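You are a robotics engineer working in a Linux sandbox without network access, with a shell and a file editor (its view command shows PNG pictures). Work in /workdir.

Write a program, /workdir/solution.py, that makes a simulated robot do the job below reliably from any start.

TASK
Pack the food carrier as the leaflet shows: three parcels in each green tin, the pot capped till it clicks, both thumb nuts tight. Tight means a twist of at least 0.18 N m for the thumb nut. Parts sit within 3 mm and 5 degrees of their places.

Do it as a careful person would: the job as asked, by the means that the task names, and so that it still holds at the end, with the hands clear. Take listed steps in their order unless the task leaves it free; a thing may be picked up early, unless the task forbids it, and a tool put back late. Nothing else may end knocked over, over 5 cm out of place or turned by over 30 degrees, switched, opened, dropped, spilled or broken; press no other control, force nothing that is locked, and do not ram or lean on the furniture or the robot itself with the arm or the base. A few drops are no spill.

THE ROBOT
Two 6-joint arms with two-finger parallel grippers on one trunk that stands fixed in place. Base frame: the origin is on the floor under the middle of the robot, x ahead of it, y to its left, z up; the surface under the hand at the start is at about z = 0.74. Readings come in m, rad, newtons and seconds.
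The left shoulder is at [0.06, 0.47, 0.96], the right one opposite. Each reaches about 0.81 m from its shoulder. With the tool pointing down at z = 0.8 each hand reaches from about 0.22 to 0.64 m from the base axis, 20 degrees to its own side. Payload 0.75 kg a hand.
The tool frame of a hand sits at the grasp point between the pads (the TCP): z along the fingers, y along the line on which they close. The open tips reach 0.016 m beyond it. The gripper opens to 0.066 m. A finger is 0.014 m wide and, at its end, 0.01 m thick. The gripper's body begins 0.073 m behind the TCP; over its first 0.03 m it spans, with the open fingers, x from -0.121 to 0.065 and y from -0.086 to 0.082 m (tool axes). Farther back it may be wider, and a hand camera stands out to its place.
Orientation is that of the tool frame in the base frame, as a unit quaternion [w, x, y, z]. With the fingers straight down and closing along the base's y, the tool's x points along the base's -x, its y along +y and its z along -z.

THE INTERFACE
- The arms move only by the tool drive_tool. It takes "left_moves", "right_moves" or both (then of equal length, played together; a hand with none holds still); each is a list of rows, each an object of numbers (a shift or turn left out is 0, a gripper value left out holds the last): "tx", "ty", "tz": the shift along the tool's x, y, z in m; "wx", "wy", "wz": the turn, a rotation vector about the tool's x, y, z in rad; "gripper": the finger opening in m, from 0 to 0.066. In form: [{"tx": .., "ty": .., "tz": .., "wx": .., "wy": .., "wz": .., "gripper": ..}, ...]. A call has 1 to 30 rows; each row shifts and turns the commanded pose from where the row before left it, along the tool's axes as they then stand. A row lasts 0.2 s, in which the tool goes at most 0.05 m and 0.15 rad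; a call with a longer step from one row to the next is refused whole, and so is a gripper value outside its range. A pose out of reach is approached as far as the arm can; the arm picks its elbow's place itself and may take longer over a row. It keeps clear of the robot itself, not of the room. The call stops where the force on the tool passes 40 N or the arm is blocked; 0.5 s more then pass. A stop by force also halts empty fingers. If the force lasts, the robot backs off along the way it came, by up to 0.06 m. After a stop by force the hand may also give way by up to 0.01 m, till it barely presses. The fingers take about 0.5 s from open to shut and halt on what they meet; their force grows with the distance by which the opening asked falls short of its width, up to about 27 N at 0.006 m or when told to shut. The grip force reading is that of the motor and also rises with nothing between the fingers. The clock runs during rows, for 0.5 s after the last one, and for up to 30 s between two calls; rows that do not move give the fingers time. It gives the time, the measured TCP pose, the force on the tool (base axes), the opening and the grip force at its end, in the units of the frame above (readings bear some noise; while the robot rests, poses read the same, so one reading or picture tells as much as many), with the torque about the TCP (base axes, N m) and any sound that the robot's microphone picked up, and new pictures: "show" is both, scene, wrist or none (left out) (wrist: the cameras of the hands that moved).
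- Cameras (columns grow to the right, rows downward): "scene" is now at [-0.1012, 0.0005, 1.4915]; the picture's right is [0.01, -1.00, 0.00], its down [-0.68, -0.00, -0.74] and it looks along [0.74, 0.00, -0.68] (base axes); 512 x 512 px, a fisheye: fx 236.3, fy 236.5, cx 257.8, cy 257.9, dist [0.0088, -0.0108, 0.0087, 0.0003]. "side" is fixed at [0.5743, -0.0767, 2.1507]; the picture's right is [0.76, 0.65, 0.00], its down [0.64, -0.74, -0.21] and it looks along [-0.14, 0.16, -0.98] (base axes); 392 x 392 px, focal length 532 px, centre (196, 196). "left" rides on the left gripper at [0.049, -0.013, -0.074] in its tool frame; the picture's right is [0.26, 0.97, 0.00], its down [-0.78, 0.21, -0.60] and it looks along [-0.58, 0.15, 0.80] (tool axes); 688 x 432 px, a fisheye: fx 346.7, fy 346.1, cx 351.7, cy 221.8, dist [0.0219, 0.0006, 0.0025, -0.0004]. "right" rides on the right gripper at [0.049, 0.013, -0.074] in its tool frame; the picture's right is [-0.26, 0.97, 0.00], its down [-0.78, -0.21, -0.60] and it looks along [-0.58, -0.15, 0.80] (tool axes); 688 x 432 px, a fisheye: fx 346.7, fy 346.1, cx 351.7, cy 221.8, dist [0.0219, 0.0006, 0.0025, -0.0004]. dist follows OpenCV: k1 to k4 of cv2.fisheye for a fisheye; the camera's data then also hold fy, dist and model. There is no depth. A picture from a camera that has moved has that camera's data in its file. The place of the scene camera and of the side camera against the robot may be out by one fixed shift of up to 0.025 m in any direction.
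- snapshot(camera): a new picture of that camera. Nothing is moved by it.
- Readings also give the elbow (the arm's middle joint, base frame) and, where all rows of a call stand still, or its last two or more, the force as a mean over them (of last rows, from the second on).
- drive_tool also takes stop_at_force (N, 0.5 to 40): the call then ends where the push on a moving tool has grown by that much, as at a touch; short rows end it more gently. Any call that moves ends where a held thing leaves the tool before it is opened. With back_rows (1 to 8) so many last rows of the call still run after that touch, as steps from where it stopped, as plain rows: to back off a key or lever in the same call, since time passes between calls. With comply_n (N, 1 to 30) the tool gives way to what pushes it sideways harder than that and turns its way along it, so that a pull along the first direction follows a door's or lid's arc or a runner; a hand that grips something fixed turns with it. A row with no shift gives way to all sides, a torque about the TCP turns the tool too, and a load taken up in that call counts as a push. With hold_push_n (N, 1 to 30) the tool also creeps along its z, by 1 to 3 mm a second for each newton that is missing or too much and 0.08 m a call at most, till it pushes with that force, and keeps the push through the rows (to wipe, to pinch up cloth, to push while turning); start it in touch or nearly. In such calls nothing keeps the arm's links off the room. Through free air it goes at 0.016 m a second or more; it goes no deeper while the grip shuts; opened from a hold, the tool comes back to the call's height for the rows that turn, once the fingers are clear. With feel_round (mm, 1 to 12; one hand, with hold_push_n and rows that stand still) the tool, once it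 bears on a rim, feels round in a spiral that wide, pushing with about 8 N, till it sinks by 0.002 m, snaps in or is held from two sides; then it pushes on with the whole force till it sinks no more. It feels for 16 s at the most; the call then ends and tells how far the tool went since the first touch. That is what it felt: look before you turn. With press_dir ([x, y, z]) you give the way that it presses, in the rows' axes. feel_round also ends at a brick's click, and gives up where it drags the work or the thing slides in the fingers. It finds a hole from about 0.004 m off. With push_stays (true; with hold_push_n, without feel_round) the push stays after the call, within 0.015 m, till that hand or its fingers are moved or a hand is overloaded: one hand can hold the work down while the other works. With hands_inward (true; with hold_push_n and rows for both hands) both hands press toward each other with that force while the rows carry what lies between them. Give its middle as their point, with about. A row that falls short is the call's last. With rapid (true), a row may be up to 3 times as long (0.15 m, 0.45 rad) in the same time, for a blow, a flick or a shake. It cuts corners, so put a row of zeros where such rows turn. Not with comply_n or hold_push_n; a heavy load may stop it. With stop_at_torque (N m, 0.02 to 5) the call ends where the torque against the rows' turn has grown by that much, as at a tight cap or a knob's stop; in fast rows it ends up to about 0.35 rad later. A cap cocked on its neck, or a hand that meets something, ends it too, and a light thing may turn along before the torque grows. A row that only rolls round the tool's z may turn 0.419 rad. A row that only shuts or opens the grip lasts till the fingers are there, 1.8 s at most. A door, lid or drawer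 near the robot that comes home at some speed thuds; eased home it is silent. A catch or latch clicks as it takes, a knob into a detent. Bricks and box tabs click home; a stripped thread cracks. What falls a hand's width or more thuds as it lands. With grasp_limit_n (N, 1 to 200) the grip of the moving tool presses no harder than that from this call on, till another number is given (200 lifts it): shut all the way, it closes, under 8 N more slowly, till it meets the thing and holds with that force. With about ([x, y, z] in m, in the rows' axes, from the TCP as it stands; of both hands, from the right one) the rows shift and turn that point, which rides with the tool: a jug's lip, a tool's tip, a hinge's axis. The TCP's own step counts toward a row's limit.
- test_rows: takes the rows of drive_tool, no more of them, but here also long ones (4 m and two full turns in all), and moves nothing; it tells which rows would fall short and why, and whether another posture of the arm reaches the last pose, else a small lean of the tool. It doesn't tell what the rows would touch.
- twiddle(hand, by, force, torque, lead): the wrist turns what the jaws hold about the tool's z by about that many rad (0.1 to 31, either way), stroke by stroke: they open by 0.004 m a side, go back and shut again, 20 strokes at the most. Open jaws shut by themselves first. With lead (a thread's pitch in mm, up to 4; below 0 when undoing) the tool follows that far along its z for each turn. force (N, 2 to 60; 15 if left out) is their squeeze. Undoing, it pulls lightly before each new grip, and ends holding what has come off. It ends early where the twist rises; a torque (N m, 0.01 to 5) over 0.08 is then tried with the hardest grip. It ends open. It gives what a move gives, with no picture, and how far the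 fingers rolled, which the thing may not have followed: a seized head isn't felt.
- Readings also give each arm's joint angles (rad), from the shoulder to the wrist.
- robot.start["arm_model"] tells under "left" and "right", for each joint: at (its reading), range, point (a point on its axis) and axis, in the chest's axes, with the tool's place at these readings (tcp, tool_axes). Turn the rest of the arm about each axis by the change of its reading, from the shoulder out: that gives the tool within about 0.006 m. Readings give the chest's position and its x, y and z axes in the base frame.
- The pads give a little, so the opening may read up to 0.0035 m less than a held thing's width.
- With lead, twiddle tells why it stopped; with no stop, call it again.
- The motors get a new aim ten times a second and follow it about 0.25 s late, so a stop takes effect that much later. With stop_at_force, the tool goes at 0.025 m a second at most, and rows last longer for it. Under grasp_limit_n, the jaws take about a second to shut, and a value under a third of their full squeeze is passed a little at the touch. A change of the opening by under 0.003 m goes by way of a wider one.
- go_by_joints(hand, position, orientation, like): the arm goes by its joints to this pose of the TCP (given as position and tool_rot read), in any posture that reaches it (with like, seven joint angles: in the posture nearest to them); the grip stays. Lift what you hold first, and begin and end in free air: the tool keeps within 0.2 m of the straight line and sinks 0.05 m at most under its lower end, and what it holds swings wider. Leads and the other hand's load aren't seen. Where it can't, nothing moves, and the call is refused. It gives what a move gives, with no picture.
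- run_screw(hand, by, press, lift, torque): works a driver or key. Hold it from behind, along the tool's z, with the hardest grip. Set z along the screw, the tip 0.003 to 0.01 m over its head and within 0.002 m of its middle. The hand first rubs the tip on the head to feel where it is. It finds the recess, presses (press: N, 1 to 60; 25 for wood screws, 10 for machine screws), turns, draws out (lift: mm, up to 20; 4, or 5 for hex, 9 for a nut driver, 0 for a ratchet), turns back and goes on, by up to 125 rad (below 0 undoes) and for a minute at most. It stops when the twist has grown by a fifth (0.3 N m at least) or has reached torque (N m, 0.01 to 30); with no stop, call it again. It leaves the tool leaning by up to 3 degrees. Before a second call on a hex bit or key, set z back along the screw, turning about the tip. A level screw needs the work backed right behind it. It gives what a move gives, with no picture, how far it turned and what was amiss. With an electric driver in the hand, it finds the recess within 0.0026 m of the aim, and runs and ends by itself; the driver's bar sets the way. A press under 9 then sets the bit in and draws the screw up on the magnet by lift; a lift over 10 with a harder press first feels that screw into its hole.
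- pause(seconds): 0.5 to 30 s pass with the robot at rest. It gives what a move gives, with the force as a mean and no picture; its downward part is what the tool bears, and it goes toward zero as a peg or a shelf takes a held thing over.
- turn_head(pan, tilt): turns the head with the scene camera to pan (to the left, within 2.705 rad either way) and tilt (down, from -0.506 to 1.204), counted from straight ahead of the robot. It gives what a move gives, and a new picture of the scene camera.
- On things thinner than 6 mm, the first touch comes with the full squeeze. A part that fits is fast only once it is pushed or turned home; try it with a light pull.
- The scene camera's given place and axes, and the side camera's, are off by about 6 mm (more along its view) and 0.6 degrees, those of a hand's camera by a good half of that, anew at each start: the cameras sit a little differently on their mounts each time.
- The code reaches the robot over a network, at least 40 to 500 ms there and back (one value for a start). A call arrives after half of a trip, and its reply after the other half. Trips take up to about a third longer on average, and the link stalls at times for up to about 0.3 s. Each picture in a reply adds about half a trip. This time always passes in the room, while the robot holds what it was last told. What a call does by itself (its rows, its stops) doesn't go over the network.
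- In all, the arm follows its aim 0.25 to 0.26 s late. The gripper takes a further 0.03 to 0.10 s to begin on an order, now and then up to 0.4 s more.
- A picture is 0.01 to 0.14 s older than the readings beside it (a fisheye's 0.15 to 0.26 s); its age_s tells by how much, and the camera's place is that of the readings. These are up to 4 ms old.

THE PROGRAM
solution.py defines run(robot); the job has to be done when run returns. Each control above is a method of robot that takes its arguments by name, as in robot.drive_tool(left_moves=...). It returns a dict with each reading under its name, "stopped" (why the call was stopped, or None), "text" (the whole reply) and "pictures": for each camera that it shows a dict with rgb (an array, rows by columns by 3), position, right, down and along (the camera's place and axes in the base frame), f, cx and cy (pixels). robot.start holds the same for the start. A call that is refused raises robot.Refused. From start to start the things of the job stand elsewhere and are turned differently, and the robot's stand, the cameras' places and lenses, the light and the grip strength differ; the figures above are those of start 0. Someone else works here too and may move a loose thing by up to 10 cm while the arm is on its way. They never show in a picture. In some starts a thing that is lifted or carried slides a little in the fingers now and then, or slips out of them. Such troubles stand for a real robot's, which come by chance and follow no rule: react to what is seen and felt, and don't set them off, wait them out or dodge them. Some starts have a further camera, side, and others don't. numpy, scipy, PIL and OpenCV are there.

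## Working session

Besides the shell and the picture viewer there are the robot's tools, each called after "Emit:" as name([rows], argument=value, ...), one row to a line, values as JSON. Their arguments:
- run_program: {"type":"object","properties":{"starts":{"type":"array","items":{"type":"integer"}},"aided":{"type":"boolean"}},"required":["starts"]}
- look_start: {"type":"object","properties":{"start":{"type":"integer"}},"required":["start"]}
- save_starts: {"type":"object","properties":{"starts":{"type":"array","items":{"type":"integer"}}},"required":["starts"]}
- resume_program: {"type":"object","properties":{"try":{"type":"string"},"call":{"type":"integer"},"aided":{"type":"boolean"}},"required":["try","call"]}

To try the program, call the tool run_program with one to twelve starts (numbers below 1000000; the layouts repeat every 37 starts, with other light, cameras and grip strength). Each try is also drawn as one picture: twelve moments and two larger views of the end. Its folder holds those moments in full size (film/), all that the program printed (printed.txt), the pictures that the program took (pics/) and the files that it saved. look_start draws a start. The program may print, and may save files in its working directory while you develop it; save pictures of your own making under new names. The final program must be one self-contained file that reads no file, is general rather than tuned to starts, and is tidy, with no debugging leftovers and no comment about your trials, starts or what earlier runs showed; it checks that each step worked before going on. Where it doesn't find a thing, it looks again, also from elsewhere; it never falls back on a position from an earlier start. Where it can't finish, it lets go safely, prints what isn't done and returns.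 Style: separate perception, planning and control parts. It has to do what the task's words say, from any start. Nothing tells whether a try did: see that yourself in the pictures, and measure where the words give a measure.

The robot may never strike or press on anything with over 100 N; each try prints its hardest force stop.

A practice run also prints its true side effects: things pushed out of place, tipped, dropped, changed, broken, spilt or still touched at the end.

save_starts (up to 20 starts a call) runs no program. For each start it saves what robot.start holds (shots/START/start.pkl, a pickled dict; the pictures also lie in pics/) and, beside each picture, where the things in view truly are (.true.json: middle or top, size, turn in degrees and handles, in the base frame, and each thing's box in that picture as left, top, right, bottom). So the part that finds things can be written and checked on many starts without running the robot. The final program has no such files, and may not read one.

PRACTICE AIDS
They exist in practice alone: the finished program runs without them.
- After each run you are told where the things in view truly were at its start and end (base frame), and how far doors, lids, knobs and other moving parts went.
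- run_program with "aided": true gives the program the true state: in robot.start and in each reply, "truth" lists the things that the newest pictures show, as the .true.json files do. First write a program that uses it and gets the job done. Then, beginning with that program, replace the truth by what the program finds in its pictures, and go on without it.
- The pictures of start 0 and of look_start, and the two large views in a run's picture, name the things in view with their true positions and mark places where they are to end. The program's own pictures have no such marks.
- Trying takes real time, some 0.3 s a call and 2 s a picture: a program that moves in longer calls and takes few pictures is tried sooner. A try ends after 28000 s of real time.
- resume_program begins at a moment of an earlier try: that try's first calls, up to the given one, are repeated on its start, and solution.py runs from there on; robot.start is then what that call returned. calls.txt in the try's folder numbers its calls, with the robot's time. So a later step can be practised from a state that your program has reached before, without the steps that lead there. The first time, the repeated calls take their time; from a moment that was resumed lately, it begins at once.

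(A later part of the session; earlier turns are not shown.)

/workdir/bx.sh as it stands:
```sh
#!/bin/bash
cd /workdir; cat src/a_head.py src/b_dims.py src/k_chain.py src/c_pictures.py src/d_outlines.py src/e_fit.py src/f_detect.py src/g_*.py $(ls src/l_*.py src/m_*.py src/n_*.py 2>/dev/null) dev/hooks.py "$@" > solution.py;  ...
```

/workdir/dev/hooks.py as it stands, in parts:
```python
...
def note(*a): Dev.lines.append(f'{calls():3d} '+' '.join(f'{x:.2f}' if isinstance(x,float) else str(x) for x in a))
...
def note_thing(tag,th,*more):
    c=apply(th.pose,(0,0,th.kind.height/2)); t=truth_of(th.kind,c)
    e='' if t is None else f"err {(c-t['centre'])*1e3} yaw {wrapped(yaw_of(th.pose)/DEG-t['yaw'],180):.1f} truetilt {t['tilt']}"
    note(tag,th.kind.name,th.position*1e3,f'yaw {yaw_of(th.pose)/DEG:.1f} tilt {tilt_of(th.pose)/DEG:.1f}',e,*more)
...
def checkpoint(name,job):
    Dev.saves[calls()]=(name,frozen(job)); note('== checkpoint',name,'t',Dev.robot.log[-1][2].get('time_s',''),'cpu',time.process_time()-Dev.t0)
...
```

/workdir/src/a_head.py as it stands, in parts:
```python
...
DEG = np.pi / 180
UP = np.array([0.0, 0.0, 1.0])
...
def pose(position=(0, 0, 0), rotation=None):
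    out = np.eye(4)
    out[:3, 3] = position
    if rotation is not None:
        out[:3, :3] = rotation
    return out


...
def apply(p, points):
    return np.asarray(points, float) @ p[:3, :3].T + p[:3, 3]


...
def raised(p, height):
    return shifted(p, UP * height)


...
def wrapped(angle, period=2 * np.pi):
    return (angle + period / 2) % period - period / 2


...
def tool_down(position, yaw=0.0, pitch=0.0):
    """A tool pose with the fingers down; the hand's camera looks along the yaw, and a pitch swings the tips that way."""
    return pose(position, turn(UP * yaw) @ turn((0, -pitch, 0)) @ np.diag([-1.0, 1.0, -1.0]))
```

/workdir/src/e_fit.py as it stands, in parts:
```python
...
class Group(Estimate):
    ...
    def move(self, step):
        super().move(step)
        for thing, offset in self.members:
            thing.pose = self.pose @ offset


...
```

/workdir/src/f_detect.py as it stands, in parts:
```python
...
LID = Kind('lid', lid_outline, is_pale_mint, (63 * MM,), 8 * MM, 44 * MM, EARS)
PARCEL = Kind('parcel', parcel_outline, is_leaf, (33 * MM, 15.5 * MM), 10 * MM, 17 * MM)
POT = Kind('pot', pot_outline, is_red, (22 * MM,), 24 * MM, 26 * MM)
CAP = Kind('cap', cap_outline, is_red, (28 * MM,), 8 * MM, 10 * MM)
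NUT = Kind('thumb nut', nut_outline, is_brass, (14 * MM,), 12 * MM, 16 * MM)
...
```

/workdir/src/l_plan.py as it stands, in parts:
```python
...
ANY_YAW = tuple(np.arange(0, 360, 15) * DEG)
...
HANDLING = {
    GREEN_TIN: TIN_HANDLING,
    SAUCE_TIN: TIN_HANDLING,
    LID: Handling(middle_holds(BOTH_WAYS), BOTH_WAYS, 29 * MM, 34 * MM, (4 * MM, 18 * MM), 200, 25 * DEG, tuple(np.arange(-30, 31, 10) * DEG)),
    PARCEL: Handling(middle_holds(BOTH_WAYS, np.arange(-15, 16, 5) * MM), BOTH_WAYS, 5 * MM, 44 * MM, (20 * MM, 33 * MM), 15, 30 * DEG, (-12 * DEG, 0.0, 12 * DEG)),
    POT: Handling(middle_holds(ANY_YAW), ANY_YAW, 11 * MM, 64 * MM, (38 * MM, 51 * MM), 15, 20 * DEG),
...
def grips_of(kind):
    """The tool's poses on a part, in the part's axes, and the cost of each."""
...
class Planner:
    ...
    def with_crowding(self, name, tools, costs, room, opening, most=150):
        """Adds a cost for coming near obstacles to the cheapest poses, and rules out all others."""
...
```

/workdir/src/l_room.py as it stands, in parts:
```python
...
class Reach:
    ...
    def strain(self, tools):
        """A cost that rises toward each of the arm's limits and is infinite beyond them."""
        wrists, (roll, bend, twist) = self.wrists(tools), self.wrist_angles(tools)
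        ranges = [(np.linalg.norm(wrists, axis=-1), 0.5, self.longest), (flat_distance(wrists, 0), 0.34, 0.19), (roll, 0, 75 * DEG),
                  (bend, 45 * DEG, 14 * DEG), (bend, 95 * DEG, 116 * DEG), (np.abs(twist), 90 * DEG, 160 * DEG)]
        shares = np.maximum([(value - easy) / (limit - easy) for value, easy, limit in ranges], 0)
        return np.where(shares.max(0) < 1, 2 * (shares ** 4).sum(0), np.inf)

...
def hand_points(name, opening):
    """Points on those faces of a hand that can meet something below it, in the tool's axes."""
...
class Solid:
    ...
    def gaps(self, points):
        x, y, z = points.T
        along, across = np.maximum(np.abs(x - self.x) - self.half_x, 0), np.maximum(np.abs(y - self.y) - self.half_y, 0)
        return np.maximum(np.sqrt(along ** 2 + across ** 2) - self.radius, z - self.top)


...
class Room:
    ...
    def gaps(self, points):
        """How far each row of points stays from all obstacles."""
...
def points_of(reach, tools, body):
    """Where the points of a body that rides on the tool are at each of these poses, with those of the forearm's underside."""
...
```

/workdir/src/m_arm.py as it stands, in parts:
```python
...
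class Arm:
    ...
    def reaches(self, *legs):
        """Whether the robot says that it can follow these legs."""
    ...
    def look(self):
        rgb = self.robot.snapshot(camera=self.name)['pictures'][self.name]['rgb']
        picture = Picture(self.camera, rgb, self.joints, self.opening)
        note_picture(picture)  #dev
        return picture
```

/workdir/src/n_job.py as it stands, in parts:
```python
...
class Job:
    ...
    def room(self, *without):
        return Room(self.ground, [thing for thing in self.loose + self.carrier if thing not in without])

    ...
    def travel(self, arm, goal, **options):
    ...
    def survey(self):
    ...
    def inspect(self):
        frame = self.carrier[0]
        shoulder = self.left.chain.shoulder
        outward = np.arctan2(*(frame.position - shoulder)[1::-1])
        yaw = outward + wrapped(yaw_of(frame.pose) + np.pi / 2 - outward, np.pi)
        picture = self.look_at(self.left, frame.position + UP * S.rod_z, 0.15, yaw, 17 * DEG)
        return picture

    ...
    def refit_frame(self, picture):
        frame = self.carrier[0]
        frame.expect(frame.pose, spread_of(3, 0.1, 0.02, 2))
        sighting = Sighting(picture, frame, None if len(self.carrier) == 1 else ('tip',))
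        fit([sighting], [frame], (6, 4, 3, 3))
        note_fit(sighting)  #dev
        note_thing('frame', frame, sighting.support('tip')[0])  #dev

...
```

View /workdir/v/a.png

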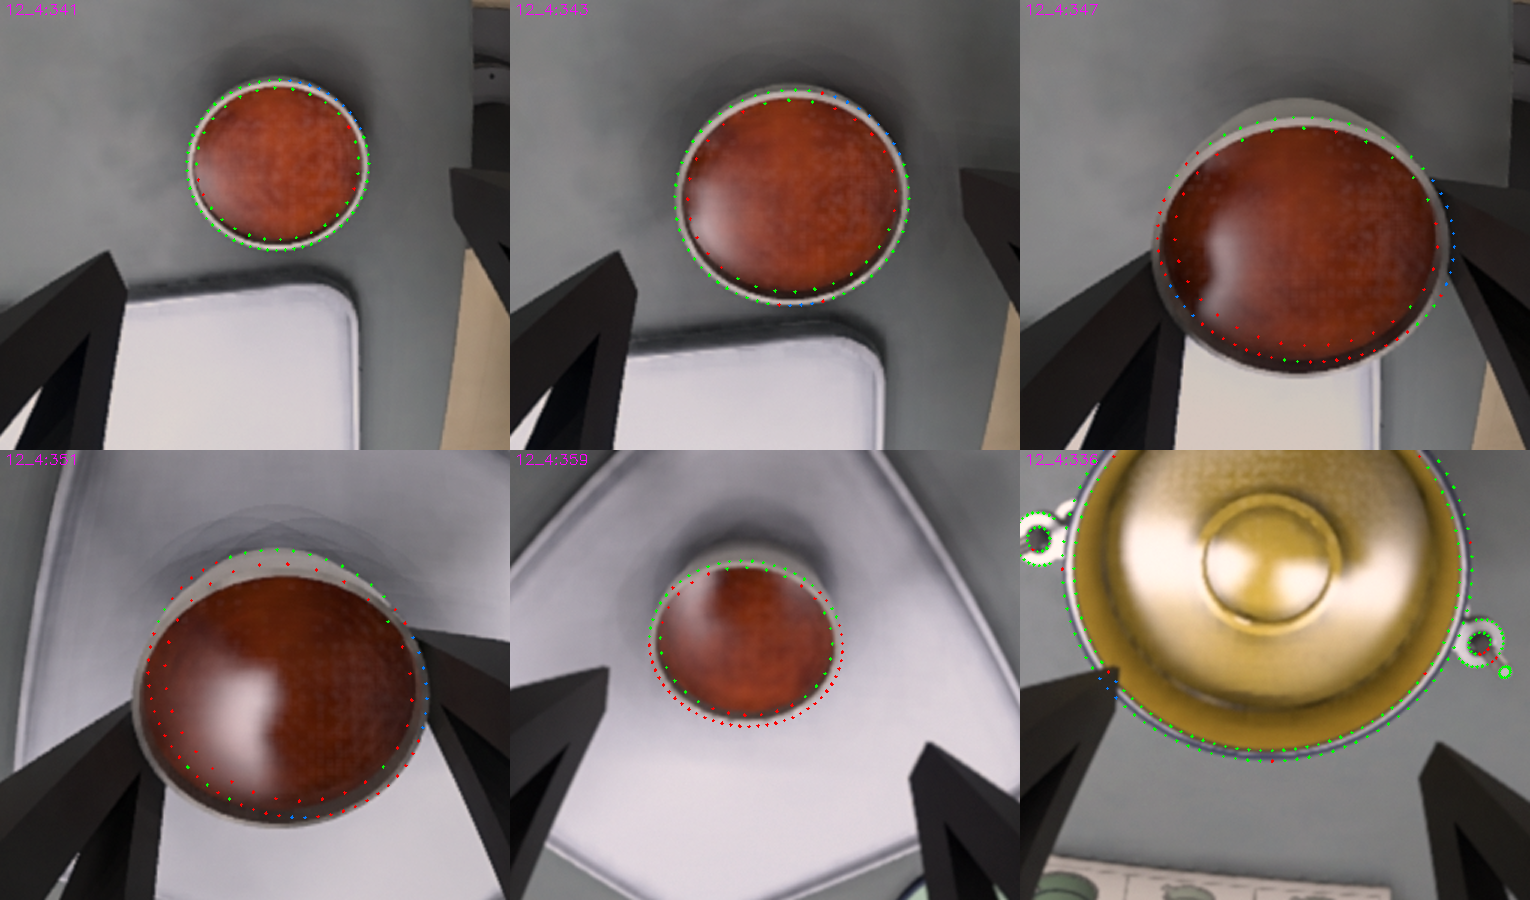

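```bash
cd /workdir && cat > dev/x4.py <<'E'

def body(robot):
    job=Job(robot); job.survey(); job.refit_frame(job.inspect()); checkpoint('step 0',job)
    for kind in (POT,CAP,NUT,PARCEL,LID):
        way=HANDLING[kind]; grips,costs=grips_of(kind); best=None
        for thing in [t for t in job.loose if t.kind is kind]:
            for name in job.arms:
                tools=thing.pose@grips; c=job.planner.with_crowding(name,tools,job.planner.strain(name,tools)+costs,job.room(thing),way.opening)
                if best is None or c.min()<best[0]: best=(c.min(),thing,job.arms[name],grips[c.argmin()])
        _,thing,arm,grip=best
        def shot(tag):
            p=arm.look(); p.state.append((kind.name,thing.pose.copy())); note_thing('shot '+tag,thing)
        try:
            # oblique views
            reach=job.planner.reaches[arm.name]; cand=[]
            for yaw in ANY_YAW:
                for pitch in (55*DEG,65*DEG,45*DEG):
                    t=tool_down(thing.position+UP*0.012,yaw,pitch)@pose((-0.03,0,-0.075-max(kind.half_size)))
                    g=job.room().gaps(points_of(reach,t[None],hand_points(arm.name,.066)))[0]
                    low=apply(t,hand_points(arm.name,.066))[:,2].min()
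                    if g>0.012 and low>0.765: cand.append((reach.strain(t[None])[0]+abs(pitch-55*DEG),yaw,t))
            cand=[c for c in sorted(cand,key=lambda c:c[0]) if c[0]<3]
            picks=cand[:1]+[c for c in cand if abs(wrapped(c[1]-cand[0][1]))>55*DEG][:1]
            for c in picks:
                try: job.travel(arm,c[2],opening=.066); shot('side')
                except Trouble as e: note(e)
            job.travel(arm,raised(thing.pose@grip,.07),opening=.066); shot('far')
            arm.move(raised(thing.pose@grip,.025),opening=way.opening); shot('near')
            arm.move(thing.pose@grip,pace=.4); shot('at')
            arm.grip(0.0,grasp_limit_n=way.force); shot('shut')
            arm.move(raised(thing.pose@grip,.03),pace=.5); shot('held')
            arm.move(thing.pose@grip,pace=.4); arm.grip(way.opening); arm.move(raised(thing.pose@grip,.06))
        except Trouble as e: note(traceback.format_exc())
E
./bx.sh dev/x4.py
```

```text
(no output)
```

Emit:
run_program(starts=[0,7,13,19], aided=true)

```text
start 0: the program ran to its end; ended at 239 s after 144 calls; force stops 0; side effects: none; picture: runs/013_start0/film.png
truly, at the start (base frame, m): carrier frame middle [0.296, 0.281, 0.809], turned -85.0 degrees; ribbed tin middle [0.272, 0.543, 0.759], turned -92.0 degrees; steamed leaf parcel middle [0.254, 0.042, 0.753], turned -117.0 degrees; steamed leaf parcel middle [0.344, 0.043, 0.753], turned 21.0 degrees; steamed leaf parcel middle [0.514, -0.208, 0.749], turned 55.0 degrees; ribbed tin middle [0.51, 0.54, 0.759], turned -168.0 degrees; steamed leaf parcel middle [0.433, -0.254, 0.749], turned -77.0 degrees; steamed leaf parcel middle [0.262, -0.232, 0.749], turned -134.0 degrees; steamed leaf parcel middle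 [0.523, -0.105, 0.749], turned 131.0 degrees; sauce tin middle [0.464, 0.313, 0.759], turned -90.0 degrees; chilli paste pot middle [0.617, -0.115, 0.753], turned -65.0 degrees; carrier lid middle [0.486, 0.075, 0.762], turned -90.0 degrees; pot cap middle [0.315, -0.14, 0.745], turned -17.0 degrees; thumb nut middle [0.412, -0.138, 0.748], turned 94.0 degrees; thumb nut middle [0.442, -0.092, 0.748], turned -108.0 degrees; parcel tray middle [0.293, 0.043, 0.745], turned -95.0 degrees
truly, at the end (base frame, m): carrier frame middle [0.296, 0.281, 0.809], turned -85.0 degrees; ribbed tin middle [0.272, 0.543, 0.759], turned -92.0 degrees; steamed leaf parcel middle [0.254, 0.042, 0.753], turned -117.0 degrees; steamed leaf parcel middle [0.344, 0.043, 0.753], turned 21.0 degrees; steamed leaf parcel middle [0.514, -0.208, 0.749], turned 55.0 degrees; ribbed tin middle [0.51, 0.54, 0.759], turned -168.0 degrees; steamed leaf parcel middle [0.432, -0.254, 0.749], turned -78.0 degrees; steamed leaf parcel middle [0.262, -0.232, 0.749], turned -134.0 degrees; steamed leaf parcel middle [0.523, -0.105, 0.749], turned 131.0 degrees; sauce tin middle [0.464, 0.313, 0.759], turned -90.0 degrees; chilli paste pot middle [0.618, -0.116, 0.753], turned -67.0 degrees; carrier lid middle [0.486, 0.075, 0.762], turned -90.0 degrees; pot cap middle [0.229, -0.14, 0.745], turned -23.0 degrees; thumb nut middle [0.412, -0.136, 0.748], turned 94.0 degrees; thumb nut middle [0.442, -0.092, 0.748], turned -108.0 degrees; leaflet middle [0.651, 0.22, 0.873], turned -90.0 degrees

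start 7: the program ran to its end; ended at 218 s after 144 calls; force stops 0; side effects: none; picture: runs/013_start7/film.png
truly, at the start (base frame, m): carrier frame middle [0.281, 0.345, 0.809], turned -101.0 degrees; ribbed tin middle [0.261, 0.565, 0.759], turned -83.0 degrees; steamed leaf parcel middle [0.313, -0.009, 0.753], turned -75.0 degrees; steamed leaf parcel middle [0.305, 0.197, 0.749], turned 155.0 degrees; steamed leaf parcel middle [0.328, 0.107, 0.753], turned 57.0 degrees; ribbed tin middle [0.479, 0.598, 0.759], turned 168.0 degrees; steamed leaf parcel middle [0.243, -0.008, 0.753], turned -88.0 degrees; steamed leaf parcel middle [0.371, -0.011, 0.753], turned 84.0 degrees; steamed leaf parcel middle [0.537, -0.012, 0.749], turned 150.0 degrees; sauce tin middle [0.469, 0.395, 0.759], turned -89.0 degrees; chilli paste pot middle [0.471, -0.179, 0.753], turned -87.0 degrees; carrier lid middle [0.486, 0.125, 0.762], turned -90.0 degrees; pot cap middle [0.309, -0.198, 0.745], turned -85.0 degrees; thumb nut middle [0.465, -0.11, 0.748], turned -156.0 degrees; thumb nut middle [0.561, -0.104, 0.748], turned 171.0 degrees; press spindle middle [0.454, -0.475, 0.773], turned -90.0 degrees
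truly, at the end (base frame, m): carrier frame middle [0.281, 0.345, 0.809], turned -101.0 degrees; ribbed tin middle [0.261, 0.565, 0.759], turned -83.0 degrees; steamed leaf parcel middle [0.313, -0.009, 0.753], turned -75.0 degrees; steamed leaf parcel middle [0.304, 0.197, 0.749], turned 156.0 degrees; steamed leaf parcel middle [0.328, 0.107, 0.753], turned 57.0 degrees; ribbed tin middle [0.479, 0.598, 0.759], turned 168.0 degrees; steamed leaf parcel middle [0.243, -0.008, 0.753], turned -88.0 degrees; steamed leaf parcel middle [0.371, -0.011, 0.753], turned 84.0 degrees; steamed leaf parcel middle [0.537, -0.012, 0.749], turned 150.0 degrees; sauce tin middle [0.469, 0.395, 0.759], turned -89.0 degrees; chilli paste pot middle [0.47, -0.18, 0.753], turned -87.0 degrees; carrier lid middle [0.487, 0.125, 0.762], turned -90.0 degrees; pot cap middle [0.311, -0.198, 0.745], turned -85.0 degrees; thumb nut middle [0.465, -0.109, 0.748], turned -157.0 degrees; thumb nut middle [0.561, -0.104, 0.748], turned 171.0 degrees; leaflet middle [0.651, 0.27, 0.873], turned -90.0 degrees

start 13: the program ran to its end; ended at 220 s after 147 calls; force stops 0; side effects: none; picture: runs/013_start13/film.png
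truly, at the start (base frame, m): carrier frame middle [0.323, 0.262, 0.809], turned -83.0 degrees; ribbed tin middle [0.327, 0.547, 0.759], turned -93.0 degrees; steamed leaf parcel middle [0.349, 0.08, 0.753], turned 46.0 degrees; steamed leaf parcel middle [0.331, -0.153, 0.749], turned -110.0 degrees; steamed leaf parcel middle [0.641, -0.19, 0.749], turned -62.0 degrees; ribbed tin middle [0.562, 0.557, 0.759], turned 164.0 degrees; steamed leaf parcel middle [0.285, -0.012, 0.753], turned -94.0 degrees; steamed leaf parcel middle [0.345, -0.013, 0.753], turned -87.0 degrees; steamed leaf parcel middle [0.404, -0.015, 0.753], turned -93.0 degrees; sauce tin middle [0.504, 0.303, 0.759], turned -93.0 degrees; chilli paste pot middle [0.31, -0.257, 0.753], turned 36.0 degrees; carrier lid middle [0.536, 0.075, 0.762], turned -90.0 degrees; pot cap middle [0.505, -0.165, 0.745], turned -9.0 degrees; thumb nut middle [0.535, -0.063, 0.748], turned 129.0 degrees; thumb nut middle [0.436, -0.105, 0.748], turned -70.0 degrees; parcel tray middle [0.346, 0.034, 0.745], turned -91.0 degrees
truly, at the end (base frame, m): carrier frame middle [0.323, 0.262, 0.809], turned -83.0 degrees; ribbed tin middle [0.327, 0.547, 0.759], turned -93.0 degrees; steamed leaf parcel middle [0.349, 0.08, 0.753], turned 46.0 degrees; steamed leaf parcel middle [0.331, -0.154, 0.749], turned -110.0 degrees; steamed leaf parcel middle [0.641, -0.19, 0.749], turned -62.0 degrees; ribbed tin middle [0.562, 0.557, 0.759], turned 164.0 degrees; steamed leaf parcel middle [0.285, -0.012, 0.753], turned -94.0 degrees; steamed leaf parcel middle [0.345, -0.013, 0.753], turned -87.0 degrees; steamed leaf parcel middle [0.404, -0.015, 0.753], turned -93.0 degrees; sauce tin middle [0.504, 0.303,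 0.759], turned -93.0 degrees; chilli paste pot middle [0.311, -0.258, 0.753], turned 36.0 degrees; carrier lid middle [0.535, 0.076, 0.762], turned -88.0 degrees; pot cap middle [0.505, -0.164, 0.745], turned -10.0 degrees; thumb nut middle [0.535, -0.063, 0.748], turned 129.0 degrees; thumb nut middle [0.495, -0.066, 0.748], turned -67.0 degrees; leaflet middle [0.701, 0.22, 0.873], turned -90.0 degrees

start 19: the program ran to its end; ended at 268 s after 149 calls; force stops 1, the hardest at 60 N; side effects: none; picture: runs/013_start19/film.png
truly, at the start (base frame, m): carrier frame middle [0.258, 0.231, 0.809], turned -90.0 degrees; ribbed tin middle [0.279, 0.512, 0.759], turned -90.0 degrees; steamed leaf parcel middle [0.23, 0.04, 0.753], turned -92.0 degrees; steamed leaf parcel middle [0.29, 0.035, 0.753], turned -99.0 degrees; steamed leaf parcel middle [0.569, -0.181, 0.749], turned 152.0 degrees; ribbed tin middle [0.511, 0.507, 0.759], turned 49.0 degrees; steamed leaf parcel middle [0.222, -0.054, 0.753], turned -98.0 degrees; steamed leaf parcel middle [0.341, -0.066, 0.753], turned 95.0 degrees; steamed leaf parcel middle [0.462, -0.193, 0.749], turned 75.0 degrees; sauce tin middle [0.436, 0.238, 0.759], turned -85.0 degrees; chilli paste pot middle [0.229, -0.26, 0.753], turned -151.0 degrees; carrier lid middle [0.477, 0.025, 0.762], turned -95.0 degrees; pot cap middle [0.291, -0.175, 0.745], turned -15.0 degrees; thumb nut middle [0.486, -0.274, 0.748], turned -143.0 degrees; thumb nut middle [0.37, -0.183, 0.748], turned 114.0 degrees; parcel tray middle [0.286, -0.012, 0.745], turned -95.0 degrees
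truly, at the end (base frame, m): carrier frame middle [0.258, 0.231, 0.809], turned -90.0 degrees; ribbed tin middle [0.279, 0.512, 0.759], turned -90.0 degrees; steamed leaf parcel middle [0.23, 0.04, 0.753], turned -92.0 degrees; steamed leaf parcel middle [0.29, 0.035, 0.753], turned -99.0 degrees; steamed leaf parcel middle [0.569, -0.181, 0.749], turned 152.0 degrees; ribbed tin middle [0.511, 0.507, 0.759], turned 49.0 degrees; steamed leaf parcel middle [0.222, -0.054, 0.753], turned -98.0 degrees; steamed leaf parcel middle [0.341, -0.066, 0.753], turned 95.0 degrees; steamed leaf parcel middle [0.463, -0.194, 0.749], turned 74.0 degrees; sauce tin middle [0.436, 0.238, 0.759], turned -85.0 degrees; chilli paste pot middle [0.239, -0.264, 0.753], turned -149.0 degrees; carrier lid middle [0.477, 0.026, 0.762], turned -93.0 degrees; pot cap middle [0.293, -0.177, 0.745], turned -15.0 degrees; thumb nut middle [0.485, -0.272, 0.748], turned -143.0 degrees; thumb nut middle [0.37, -0.183, 0.748], turned 114.0 degrees; parcel tray middle [0.286, -0.012, 0.745], turned -95.0 degrees
```

```bash
cd /workdir; grep -n -B8 -A6 "stopped in" runs/013_start19/notes.txt | cut -c1-170 | head -30; grep -h shot runs/013_start7/notes.txt | cut -c1-130 | awk '{printf "%s:%s:%s ", $1,$3,$4} END {print ""}';  grep -h shot runs/013_start13/notes.txt | awk '{printf "%s:%s:%s ", $1,$3,$4} END {print ""}'; grep -h shot runs/013_start0/notes.txt | awk '{printf "%s:%s:%s ", $1,$3,$4} END {print ""}'; grep -h shot runs/013_start19/notes.txt | awk '{printf "%s:%s:%s ", $1,$3,$4} END {print ""}'
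```

```text
48- 59   r p [ 230.7 -259.5  835.7] e [ 0.7 -1.  -1.  -0.3 -0.3  0. ] F [1.2 0.2 4.6] w 66.40 
49- 60 shot far pot [ 226.9 -261.8  740. ] yaw 31.7 tilt 0.0 err [-2.1 -1.8 -0. ] yaw 2.7 truetilt 0
50- 61   r p [ 230.7 -258.5  792.1] e [ 0.7  0.   0.5 -0.1  0.2  0.3] F [ 1.4 -0.1  4.7] w 66.40 
51- 62 shot near pot [ 226.9 -261.8  740. ] yaw 31.7 tilt 0.0 err [-2.1 -1.8 -0. ] yaw 2.7 truetilt 0
52- 63   r p [ 230.1 -258.5  771.2] e [ 0.1  0.   4.5 -0.   0.3  0.2] F [0.3 1.7 5.1] w 66.40 
53- 64 shot at pot [ 226.9 -261.8  740. ] yaw 31.7 tilt 0.0 err [-2.1 -1.8 -0. ] yaw 2.7 truetilt 0
54- 65   r p [ 230.  -259.1  770.6] e [-0.  -0.5  3.9 -0.   0.3 -0.3] F [3.5 3.3 6.5] w 46.70 
55- 66 shot shut pot [ 226.9 -261.8  740. ] yaw 31.7 tilt 0.0 err [-3.1 -1.8 -0. ] yaw 2.7 truetilt 0
56: 67   r p [ 231.9 -256.6  802.1] e [ 1.9  2.   5.5  0.1  0.1 -0.2] F [-1.7 -2.2 -0.1] w 13.80 stopped in row 4 (right hand): the held thing left the tool; the commande
57- 68 shot held pot [ 226.9 -261.8  740. ] yaw 31.7 tilt 0.0 err [-4.1 -2.8 -0. ] yaw -0.3 truetilt 0
58: 69   r p [ 229.  -258.7  780.3] e [-1.  -0.2 13.6  0.1  0.   0.5] F [-0.2  1.  -0.3] w 5.50 stopped in row 5 (right hand): the force on the tool passed its limit at 6
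59- 70   r p [ 229.  -258.5  780.5] e [-0.   0.2  0.3  0.2  0.1 -0.1] F [ 0.4 -0.1  1.4] w 63.80 
60- 71   r p [ 232.2 -259.3  829.5] e [ 2.2 -0.8  2.9  0.1  0.2 -0.4] F [ 0.5  2.  -8. ] w 63.80 
61- 72 test ok
62- 73   r p [ 256.9 -142.6  847.3] e [ 4.6 -1.5  1.2  0.1 -0.2 -0.9] F [0.9 1.5 4.2] w 63.80 
63- 74 shot side cap [ 288.8 -177.6  740. ] yaw -0.0 tilt 0.0 err [-2.2 -2.6 -0. ] yaw 15.0 truetilt 0
64- 74 the right arm cannot go there
56:side:pot 60:far:pot 62:near:pot 64:at:pot 66:shut:pot 68:held:pot 74:side:cap 77:far:cap 79:near:cap 81:at:cap 83:shut:cap 85:held:cap 91:side:thumb 94:far:thumb 96:near:thumb 98:at:thumb 100:shut:thumb 102:held:thumb 110:side:parcel 113:far:parcel 115:near:parcel 117:at:parcel 119:shut:parcel 121:held:parcel 127:side:lid 130:side:lid 133:far:lid 135:near:lid 137:at:lid 139:shut:lid 141:held:lid 
56:side:pot 59:far:pot 61:near:pot 63:at:pot 65:shut:pot 67:held:pot 73:side:cap 77:side:cap 80:far:cap 82:near:cap 84:at:cap 86:shut:cap 88:held:cap 94:side:thumb 97:far:thumb 99:near:thumb 101:at:thumb 103:shut:thumb 105:held:thumb 111:side:parcel 114:far:parcel 116:near:parcel 118:at:parcel 120:shut:parcel 122:held:parcel 130:side:lid 133:side:lid 136:far:lid 138:near:lid 140:at:lid 142:shut:lid 144:held:lid 
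56:side:pot 59:side:pot 62:far:pot 64:near:pot 66:at:pot 68:shut:pot 70:held:pot 76:side:cap 79:far:cap 81:near:cap 83:at:cap 85:shut:cap 87:held:cap 93:side:thumb 96:far:thumb 98:near:thumb 100:at:thumb 102:shut:thumb 104:held:thumb 110:side:parcel 114:far:parcel 116:near:parcel 118:at:parcel 120:shut:parcel 122:held:parcel 130:side:lid 133:far:lid 135:near:lid 137:at:lid 139:shut:lid 141:held:lid 
57:side:pot 60:far:pot 62:near:pot 64:at:pot 66:shut:pot 68:held:pot 74:side:cap 77:far:cap 79:near:cap 81:at:cap 83:shut:cap 85:held:cap 91:side:thumb 94:far:thumb 96:near:thumb 98:at:thumb 100:shut:thumb 102:held:thumb 108:side:parcel 112:side:parcel 116:far:parcel 118:near:parcel 120:at:parcel 122:shut:parcel 124:held:parcel 132:side:lid 135:side:lid 138:far:lid 140:near:lid 142:at:lid 144:shut:lid 146:held:lid 
```

```bash
cd /workdir && ./pv.py 5 1 raw crop=190,30,500,300 13_7:56,74,91,110,127 13_7:64,81,98,117,137 13_13:56,73,94,111,133 13_19:66,83,100,122,144
```

```text
(no output)
```

View /workdir/v/a.png

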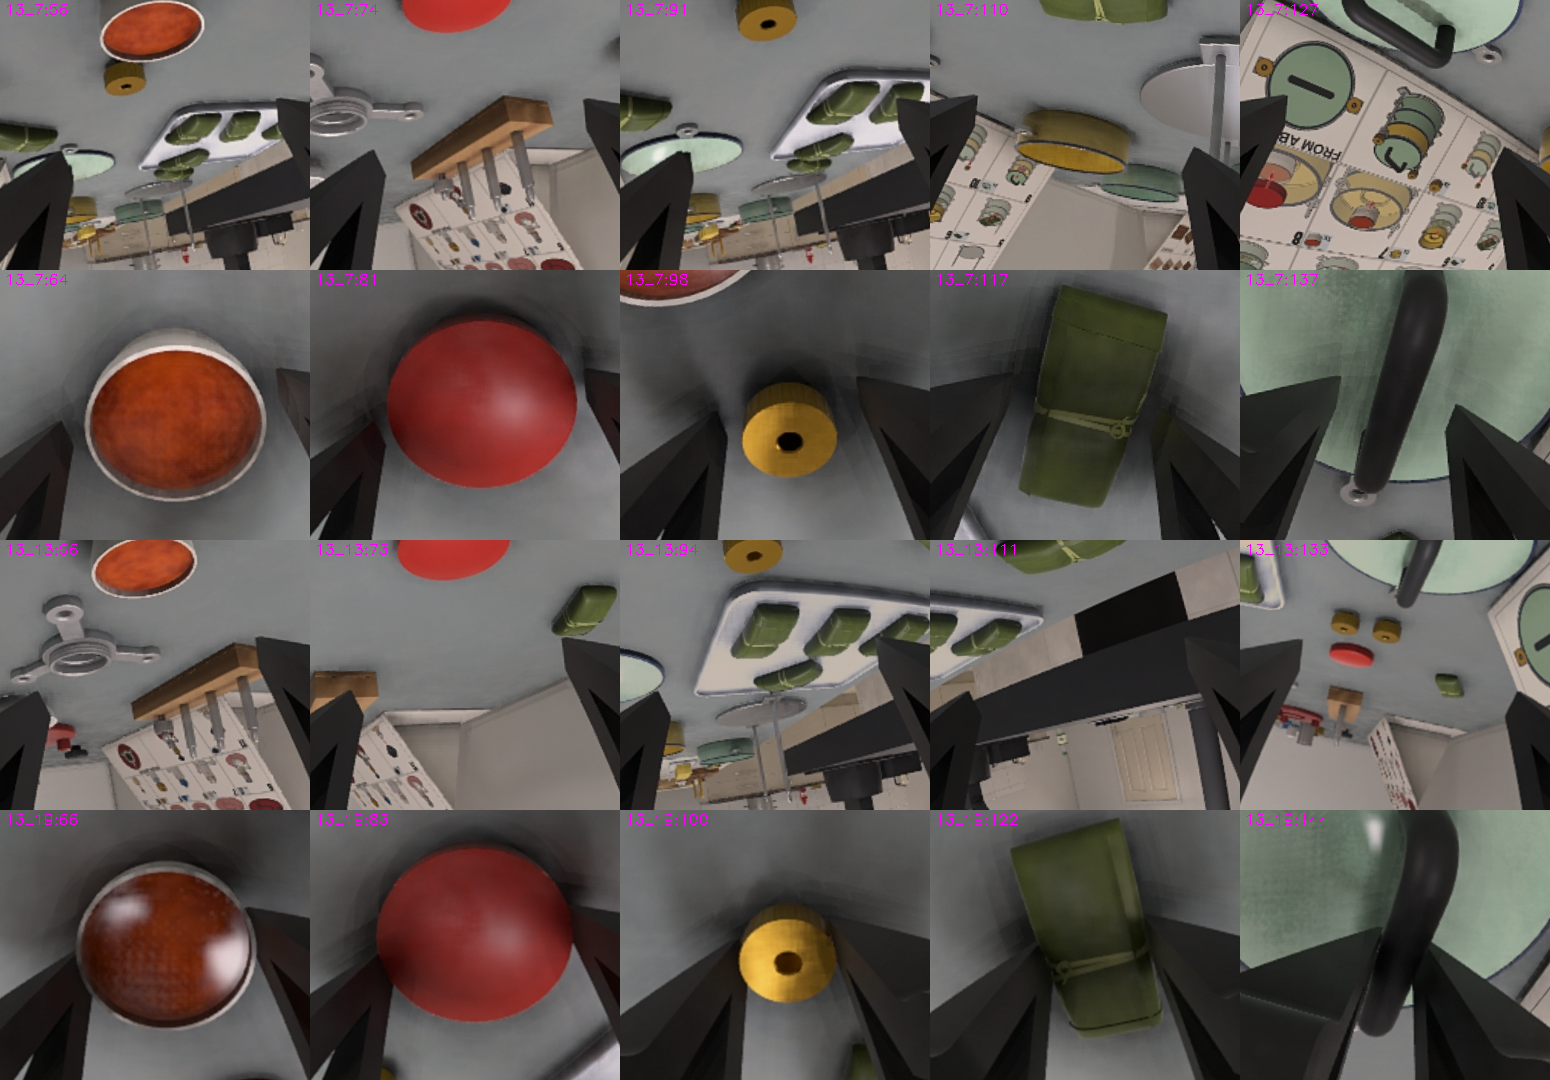

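```bash
cd /workdir && ./pv.py 3 2 raw crop=220,0,480,150 13_7:110 13_13:111 13_19:108,112 13_0:110 13_7:91 && cp v/a.png v/b.png && ./pv.py 2 1 raw 13_7:141 13_13:144 13_0:141 13_19:146 && python3 -c "
import cv2,numpy as np
a=cv2.imread('v/b.png');b=cv2.imread('v/a.png');W=max(a.shape[1],b.shape[1])
cv2.imwrite('v/a.png',np.vstack([np.pad(i,((0,0),(0,W-i.shape[1]),(0,0))) for i in (a,b)]))"
```

```text
(no output)
```

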